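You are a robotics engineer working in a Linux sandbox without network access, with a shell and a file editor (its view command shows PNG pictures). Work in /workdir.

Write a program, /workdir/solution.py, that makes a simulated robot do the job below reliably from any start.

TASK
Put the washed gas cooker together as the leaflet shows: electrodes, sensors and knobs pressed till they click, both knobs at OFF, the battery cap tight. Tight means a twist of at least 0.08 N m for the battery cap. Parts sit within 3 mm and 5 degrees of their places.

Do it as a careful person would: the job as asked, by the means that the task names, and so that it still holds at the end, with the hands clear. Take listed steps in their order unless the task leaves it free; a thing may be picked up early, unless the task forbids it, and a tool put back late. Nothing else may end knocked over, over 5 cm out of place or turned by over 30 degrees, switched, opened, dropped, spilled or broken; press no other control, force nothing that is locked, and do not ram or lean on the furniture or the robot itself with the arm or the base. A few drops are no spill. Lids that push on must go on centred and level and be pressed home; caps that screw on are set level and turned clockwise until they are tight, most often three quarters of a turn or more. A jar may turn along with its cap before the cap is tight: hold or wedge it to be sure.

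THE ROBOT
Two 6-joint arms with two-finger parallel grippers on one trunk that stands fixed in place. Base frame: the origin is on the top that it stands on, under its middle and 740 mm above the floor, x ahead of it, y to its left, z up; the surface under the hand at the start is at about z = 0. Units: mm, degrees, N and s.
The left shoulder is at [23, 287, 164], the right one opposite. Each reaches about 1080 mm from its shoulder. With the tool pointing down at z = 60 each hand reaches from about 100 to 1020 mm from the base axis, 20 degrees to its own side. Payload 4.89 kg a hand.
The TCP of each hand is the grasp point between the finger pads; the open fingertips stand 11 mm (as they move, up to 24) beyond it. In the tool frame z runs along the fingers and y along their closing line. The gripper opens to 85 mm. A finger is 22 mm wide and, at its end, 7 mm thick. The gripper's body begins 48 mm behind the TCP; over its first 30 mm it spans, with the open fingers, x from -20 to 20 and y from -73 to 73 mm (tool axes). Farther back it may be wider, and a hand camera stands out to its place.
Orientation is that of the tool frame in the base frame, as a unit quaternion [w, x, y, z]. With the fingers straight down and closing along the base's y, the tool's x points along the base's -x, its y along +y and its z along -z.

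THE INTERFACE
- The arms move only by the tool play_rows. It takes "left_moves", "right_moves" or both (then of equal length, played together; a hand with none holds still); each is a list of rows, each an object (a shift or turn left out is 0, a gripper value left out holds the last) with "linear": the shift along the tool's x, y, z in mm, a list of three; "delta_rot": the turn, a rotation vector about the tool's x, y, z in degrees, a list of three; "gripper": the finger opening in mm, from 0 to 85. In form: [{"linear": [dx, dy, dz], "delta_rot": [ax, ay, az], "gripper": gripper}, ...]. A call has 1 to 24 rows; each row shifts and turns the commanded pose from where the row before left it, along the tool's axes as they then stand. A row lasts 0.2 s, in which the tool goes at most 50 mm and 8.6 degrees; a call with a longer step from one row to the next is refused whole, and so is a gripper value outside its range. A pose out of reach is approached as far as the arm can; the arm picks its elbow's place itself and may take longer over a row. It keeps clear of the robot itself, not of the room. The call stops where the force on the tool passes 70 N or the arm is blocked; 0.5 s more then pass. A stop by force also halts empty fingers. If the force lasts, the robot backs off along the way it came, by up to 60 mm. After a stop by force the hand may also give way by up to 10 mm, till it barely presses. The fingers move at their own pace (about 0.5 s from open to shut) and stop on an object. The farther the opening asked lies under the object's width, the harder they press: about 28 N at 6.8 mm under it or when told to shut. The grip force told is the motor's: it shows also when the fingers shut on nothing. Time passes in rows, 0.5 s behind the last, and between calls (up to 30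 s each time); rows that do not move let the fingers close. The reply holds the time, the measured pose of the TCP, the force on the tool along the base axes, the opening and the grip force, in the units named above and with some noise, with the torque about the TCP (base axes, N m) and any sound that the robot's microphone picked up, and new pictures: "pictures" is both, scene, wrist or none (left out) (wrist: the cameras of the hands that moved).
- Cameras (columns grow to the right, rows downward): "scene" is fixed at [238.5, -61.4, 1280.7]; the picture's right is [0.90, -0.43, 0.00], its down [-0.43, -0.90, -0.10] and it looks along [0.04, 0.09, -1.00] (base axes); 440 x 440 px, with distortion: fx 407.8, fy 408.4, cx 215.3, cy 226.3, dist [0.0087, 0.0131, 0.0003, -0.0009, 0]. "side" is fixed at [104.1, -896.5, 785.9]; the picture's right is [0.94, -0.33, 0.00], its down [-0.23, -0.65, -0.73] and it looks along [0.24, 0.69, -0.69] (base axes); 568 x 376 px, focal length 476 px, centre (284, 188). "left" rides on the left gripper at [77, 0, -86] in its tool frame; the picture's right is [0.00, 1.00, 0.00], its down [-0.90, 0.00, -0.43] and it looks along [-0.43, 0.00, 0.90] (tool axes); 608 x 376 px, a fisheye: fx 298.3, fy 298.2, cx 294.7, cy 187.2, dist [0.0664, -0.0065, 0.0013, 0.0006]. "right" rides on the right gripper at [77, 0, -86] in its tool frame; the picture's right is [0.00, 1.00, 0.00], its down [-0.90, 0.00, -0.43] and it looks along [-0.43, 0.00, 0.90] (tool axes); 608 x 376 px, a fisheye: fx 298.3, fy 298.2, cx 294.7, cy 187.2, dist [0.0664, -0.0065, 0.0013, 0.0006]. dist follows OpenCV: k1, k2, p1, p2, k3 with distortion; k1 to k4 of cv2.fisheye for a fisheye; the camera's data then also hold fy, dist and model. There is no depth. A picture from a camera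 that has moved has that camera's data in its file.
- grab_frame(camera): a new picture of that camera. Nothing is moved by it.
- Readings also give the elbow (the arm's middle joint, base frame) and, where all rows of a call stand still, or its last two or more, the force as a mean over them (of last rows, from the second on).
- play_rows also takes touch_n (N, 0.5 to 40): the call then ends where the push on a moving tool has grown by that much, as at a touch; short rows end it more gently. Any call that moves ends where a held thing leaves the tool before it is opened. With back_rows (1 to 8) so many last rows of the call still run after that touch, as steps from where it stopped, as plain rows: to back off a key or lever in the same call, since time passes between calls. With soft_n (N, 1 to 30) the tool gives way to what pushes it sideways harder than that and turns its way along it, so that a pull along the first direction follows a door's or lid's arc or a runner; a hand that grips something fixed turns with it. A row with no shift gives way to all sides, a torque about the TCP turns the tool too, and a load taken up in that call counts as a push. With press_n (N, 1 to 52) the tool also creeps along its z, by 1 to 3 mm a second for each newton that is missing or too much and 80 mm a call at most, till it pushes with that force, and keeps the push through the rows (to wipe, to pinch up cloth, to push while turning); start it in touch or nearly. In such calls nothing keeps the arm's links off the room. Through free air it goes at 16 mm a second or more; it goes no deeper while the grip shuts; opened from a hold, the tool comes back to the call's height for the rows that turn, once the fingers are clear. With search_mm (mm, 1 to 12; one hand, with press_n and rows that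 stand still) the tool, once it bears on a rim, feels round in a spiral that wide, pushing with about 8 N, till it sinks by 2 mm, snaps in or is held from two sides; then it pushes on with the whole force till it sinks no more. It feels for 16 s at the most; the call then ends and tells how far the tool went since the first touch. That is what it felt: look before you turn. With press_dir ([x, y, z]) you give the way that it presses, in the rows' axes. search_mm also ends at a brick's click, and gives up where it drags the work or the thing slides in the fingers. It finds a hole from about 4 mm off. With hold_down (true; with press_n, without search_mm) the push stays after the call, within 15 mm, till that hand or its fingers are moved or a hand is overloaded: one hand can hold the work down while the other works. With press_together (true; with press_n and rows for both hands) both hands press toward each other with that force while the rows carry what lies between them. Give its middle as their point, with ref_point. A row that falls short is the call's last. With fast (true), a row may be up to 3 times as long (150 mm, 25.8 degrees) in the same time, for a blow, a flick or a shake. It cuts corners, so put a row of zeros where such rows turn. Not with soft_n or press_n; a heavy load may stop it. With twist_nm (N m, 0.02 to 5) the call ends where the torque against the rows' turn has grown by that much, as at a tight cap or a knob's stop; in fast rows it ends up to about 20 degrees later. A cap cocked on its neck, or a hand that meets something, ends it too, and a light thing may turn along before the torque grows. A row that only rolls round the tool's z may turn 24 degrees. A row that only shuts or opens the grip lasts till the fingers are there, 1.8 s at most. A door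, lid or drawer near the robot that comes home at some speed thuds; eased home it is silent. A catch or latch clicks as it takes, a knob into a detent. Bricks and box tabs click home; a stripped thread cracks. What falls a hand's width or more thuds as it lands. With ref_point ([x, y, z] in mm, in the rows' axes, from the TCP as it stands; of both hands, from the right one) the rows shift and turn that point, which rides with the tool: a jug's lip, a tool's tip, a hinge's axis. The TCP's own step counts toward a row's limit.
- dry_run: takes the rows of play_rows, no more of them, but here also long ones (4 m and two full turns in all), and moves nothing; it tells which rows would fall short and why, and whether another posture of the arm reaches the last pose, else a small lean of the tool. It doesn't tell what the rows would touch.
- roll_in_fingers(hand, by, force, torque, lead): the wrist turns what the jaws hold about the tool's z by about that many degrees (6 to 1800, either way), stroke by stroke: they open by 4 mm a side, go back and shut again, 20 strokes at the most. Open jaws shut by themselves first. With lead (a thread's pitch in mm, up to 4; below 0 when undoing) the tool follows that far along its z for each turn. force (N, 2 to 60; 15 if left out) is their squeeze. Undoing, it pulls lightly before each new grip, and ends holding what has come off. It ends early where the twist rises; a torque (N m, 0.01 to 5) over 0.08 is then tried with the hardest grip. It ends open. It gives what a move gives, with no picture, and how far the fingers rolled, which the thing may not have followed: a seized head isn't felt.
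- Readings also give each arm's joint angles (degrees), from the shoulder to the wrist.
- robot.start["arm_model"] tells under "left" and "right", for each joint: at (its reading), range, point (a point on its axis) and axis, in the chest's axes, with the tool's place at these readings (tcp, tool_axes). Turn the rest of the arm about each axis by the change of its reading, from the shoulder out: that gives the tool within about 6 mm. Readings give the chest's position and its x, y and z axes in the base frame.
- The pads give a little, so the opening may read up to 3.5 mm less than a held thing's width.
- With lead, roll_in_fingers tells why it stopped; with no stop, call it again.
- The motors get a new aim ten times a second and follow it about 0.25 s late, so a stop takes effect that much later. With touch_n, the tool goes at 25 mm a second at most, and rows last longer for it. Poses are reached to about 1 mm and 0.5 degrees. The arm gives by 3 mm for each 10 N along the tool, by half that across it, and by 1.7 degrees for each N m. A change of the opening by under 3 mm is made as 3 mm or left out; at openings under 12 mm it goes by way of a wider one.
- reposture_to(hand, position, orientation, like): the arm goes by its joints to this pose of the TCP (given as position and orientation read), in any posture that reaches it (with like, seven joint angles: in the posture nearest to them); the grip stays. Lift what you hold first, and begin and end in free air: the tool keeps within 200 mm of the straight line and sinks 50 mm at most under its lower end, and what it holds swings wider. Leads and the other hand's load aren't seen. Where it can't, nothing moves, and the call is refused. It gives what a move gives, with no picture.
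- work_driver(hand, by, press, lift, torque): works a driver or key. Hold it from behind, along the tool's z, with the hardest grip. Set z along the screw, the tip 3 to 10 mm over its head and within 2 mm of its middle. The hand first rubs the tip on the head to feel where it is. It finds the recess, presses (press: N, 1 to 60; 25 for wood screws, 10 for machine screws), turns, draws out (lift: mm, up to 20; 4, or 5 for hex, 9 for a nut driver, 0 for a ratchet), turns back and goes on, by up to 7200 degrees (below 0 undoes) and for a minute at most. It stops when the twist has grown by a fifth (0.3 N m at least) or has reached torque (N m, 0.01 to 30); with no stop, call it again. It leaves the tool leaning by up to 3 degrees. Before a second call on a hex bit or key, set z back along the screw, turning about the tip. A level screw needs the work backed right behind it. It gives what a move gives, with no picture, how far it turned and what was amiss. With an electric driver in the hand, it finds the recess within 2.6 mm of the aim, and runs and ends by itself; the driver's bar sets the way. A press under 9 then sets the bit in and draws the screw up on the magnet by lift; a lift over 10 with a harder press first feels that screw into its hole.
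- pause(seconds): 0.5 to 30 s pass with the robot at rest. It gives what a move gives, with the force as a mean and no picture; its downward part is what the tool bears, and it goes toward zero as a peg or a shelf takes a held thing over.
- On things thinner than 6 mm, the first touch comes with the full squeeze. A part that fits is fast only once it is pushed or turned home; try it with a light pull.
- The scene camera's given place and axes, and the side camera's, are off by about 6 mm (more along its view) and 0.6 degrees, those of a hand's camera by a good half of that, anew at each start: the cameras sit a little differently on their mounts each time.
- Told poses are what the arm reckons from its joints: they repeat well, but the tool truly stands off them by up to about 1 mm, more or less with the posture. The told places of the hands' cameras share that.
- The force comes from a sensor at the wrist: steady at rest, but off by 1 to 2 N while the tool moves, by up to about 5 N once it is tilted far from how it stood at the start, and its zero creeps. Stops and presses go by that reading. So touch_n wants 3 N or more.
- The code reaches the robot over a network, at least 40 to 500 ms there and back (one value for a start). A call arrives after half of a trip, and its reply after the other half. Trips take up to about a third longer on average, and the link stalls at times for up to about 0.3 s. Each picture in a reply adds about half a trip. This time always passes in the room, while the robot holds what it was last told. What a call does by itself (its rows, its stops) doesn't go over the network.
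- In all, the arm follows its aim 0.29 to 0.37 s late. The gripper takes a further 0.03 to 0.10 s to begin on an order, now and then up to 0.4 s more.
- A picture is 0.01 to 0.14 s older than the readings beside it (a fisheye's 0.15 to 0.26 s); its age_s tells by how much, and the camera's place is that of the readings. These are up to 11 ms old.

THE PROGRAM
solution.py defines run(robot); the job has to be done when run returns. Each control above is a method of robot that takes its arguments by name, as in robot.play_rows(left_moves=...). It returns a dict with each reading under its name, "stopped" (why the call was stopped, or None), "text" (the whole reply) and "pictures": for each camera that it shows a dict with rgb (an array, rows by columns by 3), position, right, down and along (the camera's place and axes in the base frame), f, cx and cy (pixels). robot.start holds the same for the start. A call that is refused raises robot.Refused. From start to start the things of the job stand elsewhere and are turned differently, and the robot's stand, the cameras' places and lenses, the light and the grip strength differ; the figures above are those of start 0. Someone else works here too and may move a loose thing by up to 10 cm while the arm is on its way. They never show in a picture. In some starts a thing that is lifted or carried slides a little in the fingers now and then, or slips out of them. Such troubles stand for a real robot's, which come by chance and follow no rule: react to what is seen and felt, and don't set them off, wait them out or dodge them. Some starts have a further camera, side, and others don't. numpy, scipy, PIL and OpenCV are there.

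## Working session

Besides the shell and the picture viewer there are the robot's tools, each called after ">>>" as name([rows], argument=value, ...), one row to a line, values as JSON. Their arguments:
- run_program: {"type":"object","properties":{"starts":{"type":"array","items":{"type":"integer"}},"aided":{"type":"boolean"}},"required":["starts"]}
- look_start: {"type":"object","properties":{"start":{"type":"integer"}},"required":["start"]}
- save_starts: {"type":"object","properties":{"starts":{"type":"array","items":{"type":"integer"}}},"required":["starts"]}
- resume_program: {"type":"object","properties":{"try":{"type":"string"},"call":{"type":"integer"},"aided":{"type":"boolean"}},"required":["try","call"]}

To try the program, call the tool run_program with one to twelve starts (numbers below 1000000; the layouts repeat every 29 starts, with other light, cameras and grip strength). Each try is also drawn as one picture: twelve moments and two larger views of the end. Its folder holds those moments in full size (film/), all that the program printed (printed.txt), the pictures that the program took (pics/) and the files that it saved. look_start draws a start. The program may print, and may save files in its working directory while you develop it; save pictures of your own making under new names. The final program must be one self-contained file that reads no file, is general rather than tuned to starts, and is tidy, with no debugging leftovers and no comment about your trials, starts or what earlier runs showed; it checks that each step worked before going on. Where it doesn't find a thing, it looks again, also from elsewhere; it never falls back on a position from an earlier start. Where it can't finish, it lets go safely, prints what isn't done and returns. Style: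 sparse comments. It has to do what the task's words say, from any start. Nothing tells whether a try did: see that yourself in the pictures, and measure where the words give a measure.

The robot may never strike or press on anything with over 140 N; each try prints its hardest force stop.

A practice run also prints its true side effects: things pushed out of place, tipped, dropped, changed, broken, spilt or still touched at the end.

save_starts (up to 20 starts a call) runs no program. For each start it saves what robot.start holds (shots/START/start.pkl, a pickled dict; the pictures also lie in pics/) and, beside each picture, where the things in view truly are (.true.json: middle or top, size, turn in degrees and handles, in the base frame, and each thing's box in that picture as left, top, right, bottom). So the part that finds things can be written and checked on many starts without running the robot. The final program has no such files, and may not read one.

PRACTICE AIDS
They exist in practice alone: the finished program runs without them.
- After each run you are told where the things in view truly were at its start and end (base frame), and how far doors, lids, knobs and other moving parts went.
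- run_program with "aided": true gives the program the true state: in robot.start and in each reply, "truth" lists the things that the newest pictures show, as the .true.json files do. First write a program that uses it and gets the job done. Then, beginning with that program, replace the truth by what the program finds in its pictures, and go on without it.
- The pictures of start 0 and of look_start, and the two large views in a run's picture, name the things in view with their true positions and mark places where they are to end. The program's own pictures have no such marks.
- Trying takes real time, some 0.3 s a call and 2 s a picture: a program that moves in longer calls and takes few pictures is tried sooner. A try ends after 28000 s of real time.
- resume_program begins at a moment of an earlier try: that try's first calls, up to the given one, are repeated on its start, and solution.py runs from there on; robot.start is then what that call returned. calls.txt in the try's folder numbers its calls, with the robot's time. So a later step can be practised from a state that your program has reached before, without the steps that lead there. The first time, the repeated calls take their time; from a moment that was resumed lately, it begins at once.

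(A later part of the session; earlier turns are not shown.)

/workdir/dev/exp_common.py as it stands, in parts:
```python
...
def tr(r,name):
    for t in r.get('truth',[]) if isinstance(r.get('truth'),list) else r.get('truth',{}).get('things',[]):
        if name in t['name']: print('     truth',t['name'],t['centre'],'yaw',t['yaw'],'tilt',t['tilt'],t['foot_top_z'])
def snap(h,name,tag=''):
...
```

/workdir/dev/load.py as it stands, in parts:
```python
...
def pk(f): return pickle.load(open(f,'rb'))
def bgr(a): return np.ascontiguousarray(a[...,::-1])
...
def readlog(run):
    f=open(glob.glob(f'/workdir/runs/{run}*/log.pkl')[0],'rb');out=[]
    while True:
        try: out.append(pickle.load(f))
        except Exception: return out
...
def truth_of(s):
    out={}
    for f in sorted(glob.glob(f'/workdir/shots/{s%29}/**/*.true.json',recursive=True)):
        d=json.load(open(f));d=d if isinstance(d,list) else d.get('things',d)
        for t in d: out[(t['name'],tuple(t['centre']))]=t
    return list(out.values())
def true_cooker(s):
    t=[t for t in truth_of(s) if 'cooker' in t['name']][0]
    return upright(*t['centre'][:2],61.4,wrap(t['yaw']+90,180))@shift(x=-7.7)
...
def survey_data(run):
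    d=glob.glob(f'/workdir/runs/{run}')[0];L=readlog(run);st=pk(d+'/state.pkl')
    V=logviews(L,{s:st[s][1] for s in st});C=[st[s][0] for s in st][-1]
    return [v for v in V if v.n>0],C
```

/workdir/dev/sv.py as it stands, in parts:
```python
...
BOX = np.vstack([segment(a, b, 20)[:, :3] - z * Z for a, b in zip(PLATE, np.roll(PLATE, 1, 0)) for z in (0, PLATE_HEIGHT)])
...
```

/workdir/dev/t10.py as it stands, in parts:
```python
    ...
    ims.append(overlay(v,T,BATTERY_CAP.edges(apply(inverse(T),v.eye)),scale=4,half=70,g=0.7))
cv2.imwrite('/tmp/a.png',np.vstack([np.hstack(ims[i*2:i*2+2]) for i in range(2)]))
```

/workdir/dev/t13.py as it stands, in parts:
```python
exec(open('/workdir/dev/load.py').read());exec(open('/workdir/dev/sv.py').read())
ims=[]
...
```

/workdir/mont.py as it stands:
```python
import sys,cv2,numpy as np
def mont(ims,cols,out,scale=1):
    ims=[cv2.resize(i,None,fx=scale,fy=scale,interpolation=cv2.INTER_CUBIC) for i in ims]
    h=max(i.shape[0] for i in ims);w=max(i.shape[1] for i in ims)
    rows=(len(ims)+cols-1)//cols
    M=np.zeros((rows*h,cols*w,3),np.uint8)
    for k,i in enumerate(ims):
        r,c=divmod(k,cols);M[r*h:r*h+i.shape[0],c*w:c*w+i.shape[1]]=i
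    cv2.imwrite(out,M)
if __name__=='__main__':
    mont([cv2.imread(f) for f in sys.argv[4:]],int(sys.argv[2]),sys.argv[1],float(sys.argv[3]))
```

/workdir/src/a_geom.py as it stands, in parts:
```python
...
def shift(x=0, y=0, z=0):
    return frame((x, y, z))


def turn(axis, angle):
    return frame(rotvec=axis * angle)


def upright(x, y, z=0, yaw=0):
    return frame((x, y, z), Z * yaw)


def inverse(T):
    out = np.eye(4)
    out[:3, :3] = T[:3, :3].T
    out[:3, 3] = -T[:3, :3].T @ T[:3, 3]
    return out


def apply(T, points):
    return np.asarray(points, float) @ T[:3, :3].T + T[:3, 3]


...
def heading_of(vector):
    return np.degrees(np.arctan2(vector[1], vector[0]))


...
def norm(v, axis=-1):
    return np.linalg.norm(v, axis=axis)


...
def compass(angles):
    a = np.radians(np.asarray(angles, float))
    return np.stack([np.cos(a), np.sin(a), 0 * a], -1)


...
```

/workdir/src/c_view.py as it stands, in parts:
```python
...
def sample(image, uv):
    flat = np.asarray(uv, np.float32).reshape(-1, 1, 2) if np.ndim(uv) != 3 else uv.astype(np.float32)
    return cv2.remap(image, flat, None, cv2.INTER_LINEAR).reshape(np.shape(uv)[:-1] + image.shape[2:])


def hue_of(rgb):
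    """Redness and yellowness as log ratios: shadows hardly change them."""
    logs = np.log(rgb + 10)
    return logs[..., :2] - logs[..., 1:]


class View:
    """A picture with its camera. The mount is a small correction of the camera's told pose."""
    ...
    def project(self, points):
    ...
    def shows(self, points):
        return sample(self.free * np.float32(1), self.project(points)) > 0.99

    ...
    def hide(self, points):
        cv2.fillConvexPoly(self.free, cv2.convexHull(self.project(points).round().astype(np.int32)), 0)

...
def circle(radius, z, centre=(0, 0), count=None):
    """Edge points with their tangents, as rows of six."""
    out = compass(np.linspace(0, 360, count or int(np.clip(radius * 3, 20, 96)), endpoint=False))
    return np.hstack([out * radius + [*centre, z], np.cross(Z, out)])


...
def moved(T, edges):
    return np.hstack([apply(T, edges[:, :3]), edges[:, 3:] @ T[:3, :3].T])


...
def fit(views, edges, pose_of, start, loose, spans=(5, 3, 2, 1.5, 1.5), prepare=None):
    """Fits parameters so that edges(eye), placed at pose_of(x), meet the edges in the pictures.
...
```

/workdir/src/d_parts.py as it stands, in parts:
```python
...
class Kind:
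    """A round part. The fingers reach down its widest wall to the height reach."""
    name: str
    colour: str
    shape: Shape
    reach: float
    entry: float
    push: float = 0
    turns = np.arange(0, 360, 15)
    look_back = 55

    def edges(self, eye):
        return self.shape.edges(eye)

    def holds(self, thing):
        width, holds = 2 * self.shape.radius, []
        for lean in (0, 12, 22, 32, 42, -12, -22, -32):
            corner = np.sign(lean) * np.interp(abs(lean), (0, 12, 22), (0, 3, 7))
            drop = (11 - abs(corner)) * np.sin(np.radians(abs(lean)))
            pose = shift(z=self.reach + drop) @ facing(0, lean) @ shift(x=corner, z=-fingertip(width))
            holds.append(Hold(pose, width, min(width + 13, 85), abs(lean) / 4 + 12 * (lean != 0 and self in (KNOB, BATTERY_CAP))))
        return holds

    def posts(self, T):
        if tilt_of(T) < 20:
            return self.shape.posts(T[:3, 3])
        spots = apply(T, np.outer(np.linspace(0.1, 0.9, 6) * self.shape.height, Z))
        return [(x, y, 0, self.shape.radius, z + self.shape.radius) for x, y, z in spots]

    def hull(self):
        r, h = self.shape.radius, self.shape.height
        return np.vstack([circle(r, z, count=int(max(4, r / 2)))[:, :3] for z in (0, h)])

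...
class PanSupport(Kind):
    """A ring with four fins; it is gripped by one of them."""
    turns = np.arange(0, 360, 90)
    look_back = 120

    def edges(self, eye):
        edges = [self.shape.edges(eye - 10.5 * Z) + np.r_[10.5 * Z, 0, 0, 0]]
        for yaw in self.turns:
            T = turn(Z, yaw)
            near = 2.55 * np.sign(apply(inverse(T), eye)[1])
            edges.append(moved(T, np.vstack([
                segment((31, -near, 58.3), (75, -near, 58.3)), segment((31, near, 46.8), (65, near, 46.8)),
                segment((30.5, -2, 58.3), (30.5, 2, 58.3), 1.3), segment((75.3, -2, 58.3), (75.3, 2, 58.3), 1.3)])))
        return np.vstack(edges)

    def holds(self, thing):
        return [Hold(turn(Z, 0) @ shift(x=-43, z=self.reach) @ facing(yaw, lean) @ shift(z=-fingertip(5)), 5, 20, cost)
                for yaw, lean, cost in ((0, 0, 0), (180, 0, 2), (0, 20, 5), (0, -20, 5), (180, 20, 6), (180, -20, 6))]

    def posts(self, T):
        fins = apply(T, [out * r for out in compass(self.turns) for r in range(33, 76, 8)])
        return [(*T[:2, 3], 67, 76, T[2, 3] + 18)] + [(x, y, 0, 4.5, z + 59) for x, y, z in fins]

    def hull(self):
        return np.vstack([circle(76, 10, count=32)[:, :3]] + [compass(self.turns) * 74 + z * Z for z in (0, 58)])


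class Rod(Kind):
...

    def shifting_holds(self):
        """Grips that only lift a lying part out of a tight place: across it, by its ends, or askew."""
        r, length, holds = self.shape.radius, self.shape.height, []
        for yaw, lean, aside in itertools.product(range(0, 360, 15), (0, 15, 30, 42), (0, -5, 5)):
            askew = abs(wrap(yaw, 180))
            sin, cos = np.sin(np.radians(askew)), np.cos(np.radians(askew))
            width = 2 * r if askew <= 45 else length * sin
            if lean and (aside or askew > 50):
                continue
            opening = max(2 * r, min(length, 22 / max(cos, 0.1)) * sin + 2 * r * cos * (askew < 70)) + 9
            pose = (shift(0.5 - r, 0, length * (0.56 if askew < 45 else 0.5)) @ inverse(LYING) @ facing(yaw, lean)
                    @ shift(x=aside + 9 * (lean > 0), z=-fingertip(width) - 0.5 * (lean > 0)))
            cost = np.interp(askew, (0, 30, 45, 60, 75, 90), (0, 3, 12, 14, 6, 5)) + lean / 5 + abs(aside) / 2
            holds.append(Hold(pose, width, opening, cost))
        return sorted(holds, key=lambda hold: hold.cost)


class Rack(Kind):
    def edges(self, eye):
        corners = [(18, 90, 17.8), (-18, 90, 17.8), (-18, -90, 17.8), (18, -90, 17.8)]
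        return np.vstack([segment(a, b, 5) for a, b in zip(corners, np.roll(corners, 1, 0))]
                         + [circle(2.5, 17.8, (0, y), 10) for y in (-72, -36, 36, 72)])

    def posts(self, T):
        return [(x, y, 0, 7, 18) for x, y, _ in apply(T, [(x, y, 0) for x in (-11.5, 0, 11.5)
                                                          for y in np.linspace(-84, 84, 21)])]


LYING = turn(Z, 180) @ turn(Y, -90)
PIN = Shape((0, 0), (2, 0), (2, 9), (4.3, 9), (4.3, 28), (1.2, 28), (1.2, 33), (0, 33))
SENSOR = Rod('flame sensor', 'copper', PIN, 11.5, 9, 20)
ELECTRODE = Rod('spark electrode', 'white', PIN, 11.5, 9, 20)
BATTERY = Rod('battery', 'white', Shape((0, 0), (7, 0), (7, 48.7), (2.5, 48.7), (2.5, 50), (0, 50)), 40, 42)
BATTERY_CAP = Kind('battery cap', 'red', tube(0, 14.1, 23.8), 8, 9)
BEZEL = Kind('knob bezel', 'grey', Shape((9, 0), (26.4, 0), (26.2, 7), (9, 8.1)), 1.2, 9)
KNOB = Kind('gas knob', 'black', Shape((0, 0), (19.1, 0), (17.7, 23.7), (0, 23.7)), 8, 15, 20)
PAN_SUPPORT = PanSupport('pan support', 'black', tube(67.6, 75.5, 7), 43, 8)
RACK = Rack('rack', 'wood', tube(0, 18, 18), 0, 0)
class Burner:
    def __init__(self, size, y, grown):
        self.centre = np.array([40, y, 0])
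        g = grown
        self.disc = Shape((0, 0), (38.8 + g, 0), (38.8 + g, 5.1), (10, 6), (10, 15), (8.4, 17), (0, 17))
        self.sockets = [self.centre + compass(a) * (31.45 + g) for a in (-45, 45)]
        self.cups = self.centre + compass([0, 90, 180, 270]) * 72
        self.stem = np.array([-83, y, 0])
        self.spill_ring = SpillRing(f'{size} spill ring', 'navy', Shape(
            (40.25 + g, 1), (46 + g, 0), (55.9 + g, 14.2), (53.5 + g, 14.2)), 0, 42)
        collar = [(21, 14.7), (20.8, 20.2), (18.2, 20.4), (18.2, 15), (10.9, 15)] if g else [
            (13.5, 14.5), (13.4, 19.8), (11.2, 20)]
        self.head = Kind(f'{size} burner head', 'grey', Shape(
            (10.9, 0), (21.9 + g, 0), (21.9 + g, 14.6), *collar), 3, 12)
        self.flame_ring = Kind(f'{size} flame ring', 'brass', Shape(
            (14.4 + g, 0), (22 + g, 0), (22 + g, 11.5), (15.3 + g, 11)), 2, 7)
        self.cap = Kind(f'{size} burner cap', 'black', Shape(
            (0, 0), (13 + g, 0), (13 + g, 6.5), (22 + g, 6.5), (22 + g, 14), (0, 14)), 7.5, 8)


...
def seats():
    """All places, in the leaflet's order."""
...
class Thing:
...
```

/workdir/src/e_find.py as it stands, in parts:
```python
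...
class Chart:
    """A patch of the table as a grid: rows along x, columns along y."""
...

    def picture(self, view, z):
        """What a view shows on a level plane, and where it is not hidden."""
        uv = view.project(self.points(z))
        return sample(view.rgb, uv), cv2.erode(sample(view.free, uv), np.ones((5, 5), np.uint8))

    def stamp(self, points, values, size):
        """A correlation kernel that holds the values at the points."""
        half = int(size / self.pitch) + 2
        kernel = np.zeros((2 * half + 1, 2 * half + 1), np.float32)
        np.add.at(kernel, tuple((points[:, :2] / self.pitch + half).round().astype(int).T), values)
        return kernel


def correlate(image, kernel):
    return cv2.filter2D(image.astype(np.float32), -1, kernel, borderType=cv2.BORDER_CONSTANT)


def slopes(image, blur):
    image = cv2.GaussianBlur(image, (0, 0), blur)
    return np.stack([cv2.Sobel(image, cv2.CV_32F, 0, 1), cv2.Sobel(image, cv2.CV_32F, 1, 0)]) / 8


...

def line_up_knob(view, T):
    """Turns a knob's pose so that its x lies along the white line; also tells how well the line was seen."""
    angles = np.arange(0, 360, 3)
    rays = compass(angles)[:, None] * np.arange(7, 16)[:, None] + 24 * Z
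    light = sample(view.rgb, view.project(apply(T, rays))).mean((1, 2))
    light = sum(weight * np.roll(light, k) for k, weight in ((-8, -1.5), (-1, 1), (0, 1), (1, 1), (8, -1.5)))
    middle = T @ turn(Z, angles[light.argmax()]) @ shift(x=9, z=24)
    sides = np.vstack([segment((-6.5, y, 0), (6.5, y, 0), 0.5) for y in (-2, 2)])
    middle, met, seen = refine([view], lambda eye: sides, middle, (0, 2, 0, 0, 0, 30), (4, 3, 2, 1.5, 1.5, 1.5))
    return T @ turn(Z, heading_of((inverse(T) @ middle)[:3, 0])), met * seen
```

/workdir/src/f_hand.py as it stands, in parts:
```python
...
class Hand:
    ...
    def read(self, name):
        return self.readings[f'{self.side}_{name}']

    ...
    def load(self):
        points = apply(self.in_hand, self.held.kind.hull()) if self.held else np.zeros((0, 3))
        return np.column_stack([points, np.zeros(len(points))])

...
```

```bash
cd /workdir && cat > dev/mkdata.py <<'E'
exec(open('/workdir/dev/load.py').read())
for d in sys.argv[1:]:
    s=int(d.split('start')[1]);V,C=survey_data(os.path.basename(d))
    L=readlog(os.path.basename(d));st=pk(d+'/state.pkl')
    V=[v for v in V if v.side in st]
    pickle.dump((C,[dict(v.__dict__,rgb=v.rgb.astype(np.uint8)) for v in V]),open(f'/workdir/data/{s}.pkl','wb'))
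E
mkdir -p data; timeout 500 python3 dev/mkdata.py runs/014_start0 runs/014_start8 runs/014_start20 runs/015_start*; ls data
cat >> dev/load.py <<'E'
def data(s):
    C,D=pk(f'/workdir/data/{s}.pkl');V=[]
    for d in D:
        v=View.__new__(View);v.__dict__.update(d);v.rgb=v.rgb.astype(np.float32);V.append(v)
    return C,V
def datasets(): return sorted(int(os.path.basename(f)[:-4]) for f in glob.glob('/workdir/data/*.pkl'))
KINDS={k.name:k for k in {s.kind for s in seats()}}
def kind_of(n): return KINDS.get({'ignition battery':'battery','white spark electrode':'spark electrode','copper flame sensor':'flame sensor'}.get(n,n))
E
cat > dev/t14.py <<'E'
exec(open('/workdir/dev/load.py').read())
from collections import defaultdict
F=defaultdict(list)
for s in datasets():
    C,V=data(s)
    for t in truth_of(s):
        k=kind_of(t['name'])
        if k is None: continue
        c=np.array(t['centre']);R=k.shape.radius
        if k in(SENSOR,ELECTRODE):
            if t['tilt']<45 and t['foot_top_z'][1]>20: continue
            skin=c+Z*3+np.array([[0,0,0.],[1,0,0],[0,1,0],[-1,0,0],[0,-1,0]]);R=14
        else:
            rr,z={'spill':(R-8,8),'head':(R-4,14.6),'flame':(R-3.5,11.3),'burner cap':(R/2,14),'support':(71.5,17.5),'bezel':(17,7.5),'battery':(4.5,49+t['foot_top_z'][0])}[[n for n in('spill','head','flame','burner cap','support','bezel','battery') if n in k.name][0]]
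            skin=circle(rr,z,c[:2],24)[:,:3]
        ground=circle(R+9,0,c[:2],32)[:,:3]
        for v in V:
            if v.shows(skin).all() and v.shows(ground).mean()>.7 and norm(v.eye-c)<430:
                a=np.median(sample(v.rgb,v.project(skin)),0);g=sample(v.rgb,v.project(ground[v.shows(ground)]))
                gh=np.median(hue_of(g),0);b=np.median(g,0)
                F[k.name.replace('large ','').replace('small ','')].append([*(hue_of(a)-gh),np.log((a.mean()+10)/(b.mean()+10)),*gh,*hue_of(a)])
for n,f in F.items():
    f=np.array(f);print(n,len(f))
    for i,l in enumerate(['dred','dyel','dlum','gred','gyel']):
        if i<3 or n=='knob bezel': print('   ',l,np.round(np.percentile(f[:,i],[1,5,25,50,75,95,99]),2))
E
timeout 500 python3 dev/t14.py
```

```text
0.pkl
1.pkl
10.pkl
11.pkl
12.pkl
13.pkl
2.pkl
20.pkl
3.pkl
4.pkl
5.pkl
6.pkl
7.pkl
8.pkl
9.pkl
spill ring 90
    dred [-0.23 -0.21 -0.19 -0.17 -0.16 -0.03  0.  ]
    dyel [-0.46 -0.45 -0.41 -0.4  -0.37 -0.1   0.02]
    dlum [-1.3  -1.24 -1.14 -1.08 -0.98 -0.19  0.01]
burner head 96
    dred [-0.14 -0.13 -0.13 -0.12 -0.11 -0.04  0.  ]
    dyel [-0.23 -0.23 -0.21 -0.21 -0.19 -0.    0.01]
    dlum [-0.42 -0.18 -0.03  0.06  0.21  0.39  0.49]
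flame ring 75
    dred [-0.14 -0.11 -0.    0.05  0.07  0.09  0.1 ]
    dyel [-0.19 -0.12  0.18  0.31  0.35  0.4   0.42]
    dlum [-0.52 -0.47 -0.22 -0.04  0.23  0.48  0.6 ]
burner cap 96
    dred [-0.14 -0.13 -0.12 -0.11 -0.1  -0.08 -0.01]
    dyel [-0.24 -0.23 -0.21 -0.2  -0.19 -0.18  0.  ]
    dlum [-1.05 -1.01 -0.9  -0.77 -0.63 -0.39  0.01]
pan support 63
    dred [-0.12 -0.11 -0.09 -0.08 -0.07 -0.    0.01]
    dyel [-0.19 -0.19 -0.17 -0.16 -0.13 -0.    0.03]
    dlum [-1.15 -1.08 -0.9  -0.73 -0.65 -0.    0.06]
knob bezel 99
    dred [-0.16 -0.14 -0.12 -0.11 -0.1  -0.05  0.01]
    dyel [-0.25 -0.24 -0.22 -0.21 -0.19 -0.11  0.  ]
    dlum [-0.39 -0.3  -0.12  0.06  0.29  0.52  0.64]
    gred [0.04 0.06 0.09 0.12 0.16 0.2  0.24]
    gyel [0.11 0.13 0.19 0.23 0.26 0.3  0.34]
battery 85
    dred [-0.23 -0.19 -0.12 -0.1  -0.08 -0.01  0.01]
    dyel [-0.29 -0.26 -0.2  -0.17 -0.15 -0.03  0.01]
    dlum [-0.03  0.04  0.22  0.33  0.42  0.75  0.82]
spark electrode 72
    dred [-0.19 -0.13 -0.12 -0.1  -0.08 -0.    0.03]
    dyel [-0.23 -0.23 -0.19 -0.18 -0.16  0.    0.02]
    dlum [-0.1   0.02  0.25  0.32  0.39  0.48  0.56]
flame sensor 60
    dred [-0.02 -0.01  0.12  0.18  0.24  0.33  0.39]
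    dyel [-0.11 -0.06 -0.02  0.02  0.06  0.15  0.17]
    dlum [-0.7  -0.59 -0.37 -0.23  0.03  0.2   0.4 ]
```

```bash
cd /workdir && python3 - <<'E'
p='/workdir/src/e_find.py';s=open(p).read()
s=s.replace('''    def picture(self, view, z):
        """What a view shows on a level plane, and where it is not hidden."""
        uv = view.project(self.points(z))
''','''    def picture(self, view, z, window=np.s_[:, :]):
        """What a view shows on a level plane, and where it is not hidden."""
        uv = view.project(self.points(z)[window])
''')
s=s.replace('''

def line_up_knob''','''

def sharpness(eye, points):
    return np.interp(norm(points - eye), (120, 330, 440), (3, 1, 0))


class Search:
    """Seeks parts in a patch of the table, in several views at once."""

    def __init__(self, views, low, high):
        self.views = views
        self.charts = {pitch: Chart(low, high, pitch) for pitch in (1, 2)}
        self.fields = {}

    def field(self, z, pitch):
        """Edge directions on a level plane, as cosine and sine of the doubled angle; off-plane edges fade."""
        if (z, pitch) not in self.fields:
            chart = self.charts[pitch]
            total = np.zeros((3, *chart.xy.shape[:2]), np.float32)
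            for view in self.views:
                first, last = ((view.eye[:2] + d - chart.xy[0, 0]) // pitch for d in (-310, 310))
                window = tuple(slice(int(max(a, 0)), int(max(b, 0))) for a, b in zip(first, last))
                if chart.xy[window].size:
                    rgb, free = chart.picture(view, z, window)
                    tones = np.dstack([np.log(rgb.mean(-1) + 10), hue_of(rgb) * np.float32(2)])
                    a, b = slopes(tones, 0.8)
                    strength = (a * a + b * b).sum(-1) + 0.05 ** 2
                    weight = free * sharpness(view.eye, chart.points(z)[window])
                    total[:, *window] += weight * np.stack([(a * a - b * b).sum(-1), (2 * a * b).sum(-1), strength]) / strength
            self.fields[z, pitch] = total[:2] / (total[2] + 0.15)
        return self.fields[z, pitch]

    def candidates(self, kind, restings, allowed, count):
        """The poses at which the outline of a part, resting in one of the given ways, matches best."""
        pitch = 1 if kind.shape.radius < 10 else 2
        chart, scores = self.charts[pitch], []
        for T in restings:
            edges = moved(T, kind.outline(apply(inverse(T), 1e4 * Z)))
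            a, b = edges[:, 3], edges[:, 4]
            levels = PLANES[np.abs(edges[:, 2:3] - PLANES).argmin(1)]
            score = 0
            for z in set(levels):
                for field, values in zip(self.field(z, pitch), (b * b - a * a, -2 * a * b)):
                    kernel = chart.stamp(edges, values * (levels == z), np.abs(edges[:, :2]).max())
                    score = score + correlate(field, kernel)
            scores.append(score / (a * a + b * b).sum())
        best, which, poses = np.max(scores, 0) * allowed(chart.xy), np.argmax(scores, 0), []
        for _ in range(count):
            i = np.unravel_index(best.argmax(), best.shape)
            poses.append((shift(*chart.xy[i]) @ restings[which[i]], best[i]))
            cv2.circle(best, (int(i[1]), int(i[0])), 12 // pitch, 0, -1)
        return poses


def colour_match(kind, T, view):
    """How well a part's colour, taken against the wood round it, suits its kind."""
    middle = apply(T, Z * kind.shape.height / 2)
    skin = apply(T, kind.skin(apply(inverse(T), view.eye)))
    ground = circle(max(kind.shape.radius, 12) + 10, 0, middle[:2], 32)[:, :3]
    tones = []
    for points in (skin, ground):
        points = points[view.shows(points)]
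        if len(points) < 4:
            return 0
        rgb = sample(view.rgb, view.project(points))
        tones.append(np.median(np.column_stack([hue_of(rgb), np.log(rgb.mean(1) + 10)]), 0))
    usual, spread = COLOURS[kind.colour]
    return np.exp(-0.25 * (((tones[0] - tones[1] - usual) / spread) ** 2).sum())


def judge(thing, views, loose=3, spans=(4, 3, 2, 1.5)):
    """Fits a resting part to the best views of it; gives the pose and a score, or no score if none shows it."""
    kind, T = thing.kind, thing.pose
    probes = apply(T, kind.hull())
    worth = [sharpness(v.eye, thing.middle) * max(v.shows(probes).mean() - 0.4, 0) for v in views]
    views = [views[i] for i in np.argsort(worth)[:-4:-1] if worth[i] > 0.3 * max(worth)]
    if not views:
        return T, None
    middle = shift(*thing.middle)
    x, met, seen = fit(views, kind.edges, lambda x: middle @ upright(*x) @ inverse(middle) @ T, np.zeros(4),
                       (loose, loose, 0.3, 8 if thing.lying or not kind.round else 0.001), spans)
    T = middle @ upright(*x) @ inverse(middle) @ T
    colours = [colour_match(kind, T, view) for view in views]
    judge.last = met, colours  #D
    return T, met * ((max(colours) + np.mean(colours)) / 2) ** 0.5


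def line_up_knob''')
open(p,'w').write(s)
p='/workdir/src/d_parts.py';s=open(p).read()
s=s.replace('''    look_back = 55

    def edges(self, eye):
        return self.shape.edges(eye)
''','''    look_back = 55
    round = True

    def edges(self, eye):
        return self.shape.edges(eye)

    def outline(self, eye):
        edges = self.edges(eye)
        return edges[edges[:, 2] > 0.45 * self.shape.height] if eye[2] > 100 else edges

    def skin(self, eye):
        """Points on the surface that show the part's colour."""
        p = self.shape.profile
        areas = (p[:, 0] ** 2 - np.roll(p[:, 0], -1) ** 2)
        return circle(*(p + np.roll(p, -1, 0))[areas.argmax()] / 2, count=24)[:, :3]
''')
s=s.replace('''    look_back = 120

''','''    look_back = 120
    round = False

    def skin(self, eye):
        return super().skin(eye) + 10.5 * Z

''')
s=s.replace('''    def shifting_holds(self):''','''    def skin(self, eye):
        if abs(eye[2]) > 2 * norm(eye[:2]) or self is BATTERY and eye[2] > 100:
            return circle(self.shape.radius * 0.65, self.shape.height - 1, count=12)[:, :3]
        spots = compass(heading_of(eye) + np.array([-25, 0, 25])) * self.shape.radius
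        return np.vstack([spots + Z * share * self.shape.height for share in (0.45, 0.55, 0.65, 0.75)])

    def shifting_holds(self):''')
s=s.replace('''class Rack(Kind):
''','''class Rack(Kind):
    round = False

    def skin(self, eye):
        return np.array([(x, y, 17.8) for x in (-11, 11) for y in range(-80, 81, 20)])

    def hull(self):
        return self.edges(Z)[::8, :3]

''')
s=s.replace('''LYING = turn''','''# Redness, yellowness and lightness against the table's wood: the usual values and their spread.
COLOURS = {'navy': ((-0.17, -0.39, -1.05), (0.06, 0.1, 0.35)), 'black': ((-0.1, -0.19, -0.8), (0.06, 0.08, 0.35)),
           'grey': ((-0.12, -0.21, 0.1), (0.06, 0.08, 0.4)), 'white': ((-0.1, -0.17, 0.3), (0.06, 0.08, 0.3)),
           'brass': ((0.04, 0.26, 0), (0.09, 0.2, 0.45)), 'copper': ((0.2, 0.03, -0.2), (0.1, 0.1, 0.45)),
           'red': ((0.8, -0.1, -0.5), (0.35, 0.2, 0.5)), 'wood': ((0.08, 0.03, 0), (0.08, 0.1, 0.4))}
PLANES = np.array([4, 8, 13, 18, 24, 50, 58, 66, 70, 75, 80, 85, 112, 120])
LYING = turn''')
open(p,'w').write(s)
E
cat > dev/t15.py <<'E'
exec(open('/workdir/dev/load.py').read());exec(open('/workdir/dev/sv.py').read())
import time
out=[]
for s in map(int,sys.argv[1:]):
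    C,V=data(s);t0=time.time()
    for v in V: v.hide(apply(C,BOX))
    S=Search(V,(0,C[1,3]-620),(760,C[1,3]+620));tr=truth_of(s)
    def allowed(xy):
        l=apply(inverse(C),np.dstack([xy,0*xy[...,0]]));return (np.abs(l[...,1])>215)|(l[...,0]<-135)
    for k in list(KINDS.values())+[RACK]:
        if k in(SENSOR,ELECTRODE): R=[upright(0,0,4.3,a)@shift(x=-17)@LYING for a in range(0,360,15)]
        elif k is RACK: R=[turn(Z,a) for a in range(-12,13,3)]
        elif k is PAN_SUPPORT: R=[turn(Z,a) for a in range(0,90,6)]
        else: R=[shift()]
        for T,sc in S.candidates(k,R,allowed,10 if k.shape.radius<10 else 6):
            th=Thing(k,T);T,j=judge(th,V);th.pose=T
            near=min(tr,key=lambda t:norm(np.array(t['centre'][:2])-th.middle[:2]));d=norm(np.array(near['centre'][:2])-th.middle[:2])
            out.append((s,k.name,sc,j,judge.last,th.middle,near['name'] if d<12 else '?',d,T))
    print(s,round(time.time()-t0,1))
pickle.dump(out,open(f'/tmp/cand{sys.argv[1]}.pkl','wb'))
E
(timeout 570 python3 dev/t15.py 0 1 2 3 4 5 6 7 & timeout 570 python3 dev/t15.py 8 9 10 11 12 13 20; wait)
cat > dev/t16.py <<'E'
exec(open('/workdir/dev/load.py').read())
out=sum([pk(f) for f in glob.glob('/tmp/cand*.pkl')],[])
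for n in list(KINDS)+['rack']:
    rows=[r for r in out if r[1]==n and r[3] is not None]
    good=[r for r in rows if kind_of(r[6]) is KINDS.get(n,0) and r[7]<4];bad=[r for r in rows if not any(r is g for g in good)]
    print(n,len(good),'true: low',[(r[0],round(float(r[2]),2),round(float(r[3]),2)) for r in sorted(good,key=lambda r:r[3])[:3]],'maxerr',round(max([r[7] for r in good] or [0]),1))
    if n in('gas knob','battery cap','rack','flame sensor','spark electrode'):
        c=2 if n not in('battery cap','rack') else 1;a=[sorted([round(float(r[3]),2) for r in rows if r[0]==s],reverse=True) for s in datasets()]
        print('    nth',[x[c-1] for x in a],'\n    next',[x[c] for x in a])
    else: print('    false',[(r[0],round(float(r[2]),2),round(float(r[3]),2),r[6]) for r in sorted(bad,key=lambda r:-r[3])[:3]])
E
python3 dev/t16.py
```

```text
8 16.5
9 15.4
10 16.6
11 16.7
12 18.7
13 17.7
20 14.8
0 16.4
1 16.7
2 17.2
3 18.7
4 18.8
5 17.7
6 16.6
7 17.7
pan support 28 true: low [(20, 0.65, 0.54), (9, 0.65, 0.59), (7, 0.6, 0.65)] maxerr 3.6
    false [(1, 0.53, 0.37, '?'), (1, 0.58, 0.34, '?'), (8, 0.38, 0.15, 'pan support')]
large flame ring 14 true: low [(7, 0.85, 0.59), (11, 0.74, 0.59), (20, 0.81, 0.61)] maxerr 2.8
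    false [(1, 0.78, 0.47, '?'), (8, 0.55, 0.39, 'small burner cap'), (3, 0.51, 0.34, 'small burner head')]
small burner cap 14 true: low [(5, 0.84, 0.63), (2, 0.87, 0.78), (13, 0.86, 0.79)] maxerr 2.9
    false [(5, 0.83, 0.78, 'small burner head'), (20, 0.81, 0.7, 'small burner head'), (10, 0.73, 0.64, 'small burner head')]
battery cap 0 true: low [] maxerr 0
    nth [0.9, 0.27, 0.92, 0.74, 0.91, 0.89, 0.74, 0.7, 0.94, 0.54, 0.91, 0.73, 0.65, 0.82, 0.96] 
    next [0.25, 0.26, 0.26, 0.26, 0.23, 0.31, 0.28, 0.26, 0.23, 0.21, 0.23, 0.29, 0.25, 0.25, 0.31]
small flame ring 14 true: low [(20, 0.81, 0.41), (4, 0.8, 0.68), (11, 0.83, 0.7)] maxerr 2.7
    false [(7, 0.71, 0.46, 'large flame ring'), (4, 0.7, 0.43, 'large flame ring'), (0, 0.66, 0.4, 'large flame ring')]
spark electrode 12 true: low [(8, 0.26, 0.37), (5, 0.32, 0.55), (6, 0.37, 0.56)] maxerr 3.7
    nth [0.59, 0.19, 0.59, 0.63, 0.68, 0.55, 0.56, 0.63, 0.37, 0.56, 0.59, 0.62, 0.6, 0.25, 0.36] 
    next [0.14, 0.17, 0.17, 0.12, 0.12, 0.09, 0.11, 0.15, 0.24, 0.16, 0.2, 0.16, 0.35, 0.14, 0.2]
flame sensor 14 true: low [(6, 0.36, 0.47), (20, 0.38, 0.49), (13, 0.32, 0.55)] maxerr 2.4
    nth [0.56, 0.34, 0.6, 0.54, 0.67, 0.52, 0.47, 0.62, 0.57, 0.33, 0.67, 0.76, 0.66, 0.43, 0.49] 
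    next [0.32, 0.26, 0.28, 0.3, 0.27, 0.24, 0.14, 0.33, 0.32, 0.32, 0.21, 0.27, 0.26, 0.34, 0.26]
gas knob 0 true: low [] maxerr 0
    nth [0.61, 0.33, 0.83, 0.8, 0.73, 0.63, 0.84, 0.72, 0.78, 0.54, 0.76, 0.71, 0.64, 0.78, 0.88] 
    next [0.39, 0.25, 0.28, 0.34, 0.21, 0.33, 0.24, 0.29, 0.12, 0.35, 0.33, 0.35, 0.37, 0.34, 0.35]
battery 14 true: low [(20, 0.58, 0.38), (0, 0.52, 0.4), (10, 0.64, 0.46)] maxerr 1.9
    false [(7, 0.19, 0.26, '?'), (12, 0.44, 0.21, '?'), (1, 0.27, 0.2, '?')]
large burner cap 14 true: low [(9, 0.86, 0.58), (20, 0.87, 0.64), (11, 0.88, 0.69)] maxerr 1.6
    false [(13, 0.8, 0.47, 'large burner head'), (1, 0.5, 0.41, '?'), (8, 0.81, 0.38, 'large burner head')]
large spill ring 14 true: low [(2, 0.85, 0.58), (11, 0.86, 0.62), (7, 0.88, 0.63)] maxerr 2.1
    false [(1, 0.66, 0.34, '?'), (8, 0.57, 0.28, 'small spill ring'), (1, 0.65, 0.27, '?')]
small spill ring 14 true: low [(20, 0.87, 0.43), (9, 0.86, 0.53), (0, 0.88, 0.53)] maxerr 3.8
    false [(1, 0.57, 0.28, '?'), (1, 0.64, 0.26, '?'), (20, 0.63, 0.23, 'large spill ring')]
small burner head 14 true: low [(3, 0.71, 0.53), (6, 0.69, 0.62), (12, 0.76, 0.63)] maxerr 2.3
    false [(2, 0.72, 0.53, 'large burner head'), (12, 0.67, 0.52, 'large burner head'), (10, 0.72, 0.52, 'large burner head')]
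large burner head 13 true: low [(9, 0.64, 0.51), (13, 0.69, 0.62), (0, 0.69, 0.68)] maxerr 2.6
    false [(20, 0.69, 0.51, 'large burner head'), (1, 0.54, 0.48, '?'), (7, 0.7, 0.4, 'large flame ring')]
knob bezel 28 true: low [(9, 0.79, 0.56), (20, 0.78, 0.6), (7, 0.82, 0.61)] maxerr 1.8
    false [(5, 0.68, 0.48, 'large burner head'), (2, 0.69, 0.46, 'large burner head'), (6, 0.66, 0.46, 'large burner head')]
rack 0 true: low [] maxerr 0
    nth [0.73, 0.36, 0.73, 0.75, 0.75, 0.7, 0.57, 0.77, 0.75, 0.71, 0.77, 0.71, 0.65, 0.75, 0.79] 
    next [0.48, 0.28, 0.52, 0.52, 0.54, 0.5, 0.52, 0.55, 0.55, 0.45, 0.51, 0.53, 0.45, 0.52, 0.49]
```

```bash
cd /workdir && sed -i "s#f=open(glob.glob(f'/workdir/runs/{run}\*/log.pkl')\[0\],'rb')#f=open(sorted(glob.glob(f'/workdir/runs/{run}*/log.pkl'),key=len)[0],'rb')#" dev/load.py && timeout 100 python3 dev/mkdata.py runs/015_start1 && cat > dev/t17.py <<'E'
exec(open('/workdir/dev/load.py').read())
for s in range(29):
    C=true_cooker(s)
    for t in truth_of(s):
        k=kind_of(t['name']);l=apply(inverse(C),t['centre']).round()
        if k in(SENSOR,ELECTRODE) and (t['tilt']!=90 and abs(t['tilt']-90)>3 or t['centre'][2]>6): print(s,t,l)
        elif k is BATTERY and (t['centre'][2]!=25 or t['tilt']>2): print(s,t['name'],t['centre'],t['tilt'],l)
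        elif k and k not in(SENSOR,ELECTRODE,BATTERY) and (t['tilt']>1 or t['foot_top_z'][0]>1): print(s,t,l)
E
python3 dev/t17.py
```

```text
0 ignition battery [244.0, 0.0, 29.0] 0 [-203.  -15.  -32.]
8 {'name': 'white spark electrode', 'centre': [127.0, 120.0, 13.0], 'size': [9.0, 9.0, 33.0], 'yaw': -73.0, 'tilt': 83, 'foot_top_z': [6.0, 19.0]} [-308.   62.  -48.]
20 ignition battery [271.0, 233.0, 29.0] 0 [-176.   29.  -32.]
20 {'name': 'white spark electrode', 'centre': [177.0, 291.0, 13.0], 'size': [9.0, 9.0, 33.0], 'yaw': -179.0, 'tilt': 90, 'foot_top_z': [8.0, 18.0]} [-270.   87.  -48.]
23 {'name': 'white spark electrode', 'centre': [149.0, 143.0, 13.0], 'size': [9.0, 9.0, 33.0], 'yaw': 66.0, 'tilt': 90, 'foot_top_z': [8.0, 18.0]} [-301.  118.  -48.]
28 {'name': 'copper flame sensor', 'centre': [239.0, -139.0, 26.0], 'size': [9.0, 9.0, 33.0], 'yaw': -89.0, 'tilt': 0, 'foot_top_z': [9.0, 42.0]} [-199.  -65.  -35.]
```

```bash
cd /workdir && cat > dev/t13.py <<'E'
exec(open('/workdir/dev/load.py').read());exec(open('/workdir/dev/sv.py').read())
ims=[]
for s in datasets():
    C,V=data(s)
    ch=Chart((0,C[1,3]-760),(760,C[1,3]-440),1.6);best=np.zeros(ch.xy.shape[:2]);im=np.zeros(best.shape+(3,))
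    for v in V:
        v.hide(apply(C,BOX));rgb,free=ch.picture(v,0);q=free*1000./norm(ch.points(5)-v.eye);q[q<1000/520]=0
        m=q>best;im[m]=rgb[m];best[m]=q[m]
    im=bgr(im.astype(np.uint8));im[::4,100]=(0,0,255);im=np.ascontiguousarray(im[::-1,::-1]);cv2.putText(im,str(s),(5,20),0,.7,(0,255,0),2)
    ims.append(im)
ims.append(ims[0]*0)
cv2.imwrite('/tmp/a.png',np.vstack([np.hstack(ims[:8]),np.hstack(ims[8:])]))
E
timeout 300 python3 dev/t13.py
```

```text
Traceback (most recent call last):
  File "/workdir/dev/t13.py", line 12, in <module>
    cv2.imwrite('/tmp/a.png',np.vstack([np.hstack(ims[:8]),np.hstack(ims[8:])]))
                             ~~~~~~~~~^^^^^^^^^^^^^^^^^^^^^^^^^^^^^^^^^^^^^^^^^
ValueError: all the input array dimensions except for the concatenation axis must match exactly, but along dimension 1, the array at index 0 has size 1600 and the array at index 1 has size 1601
```

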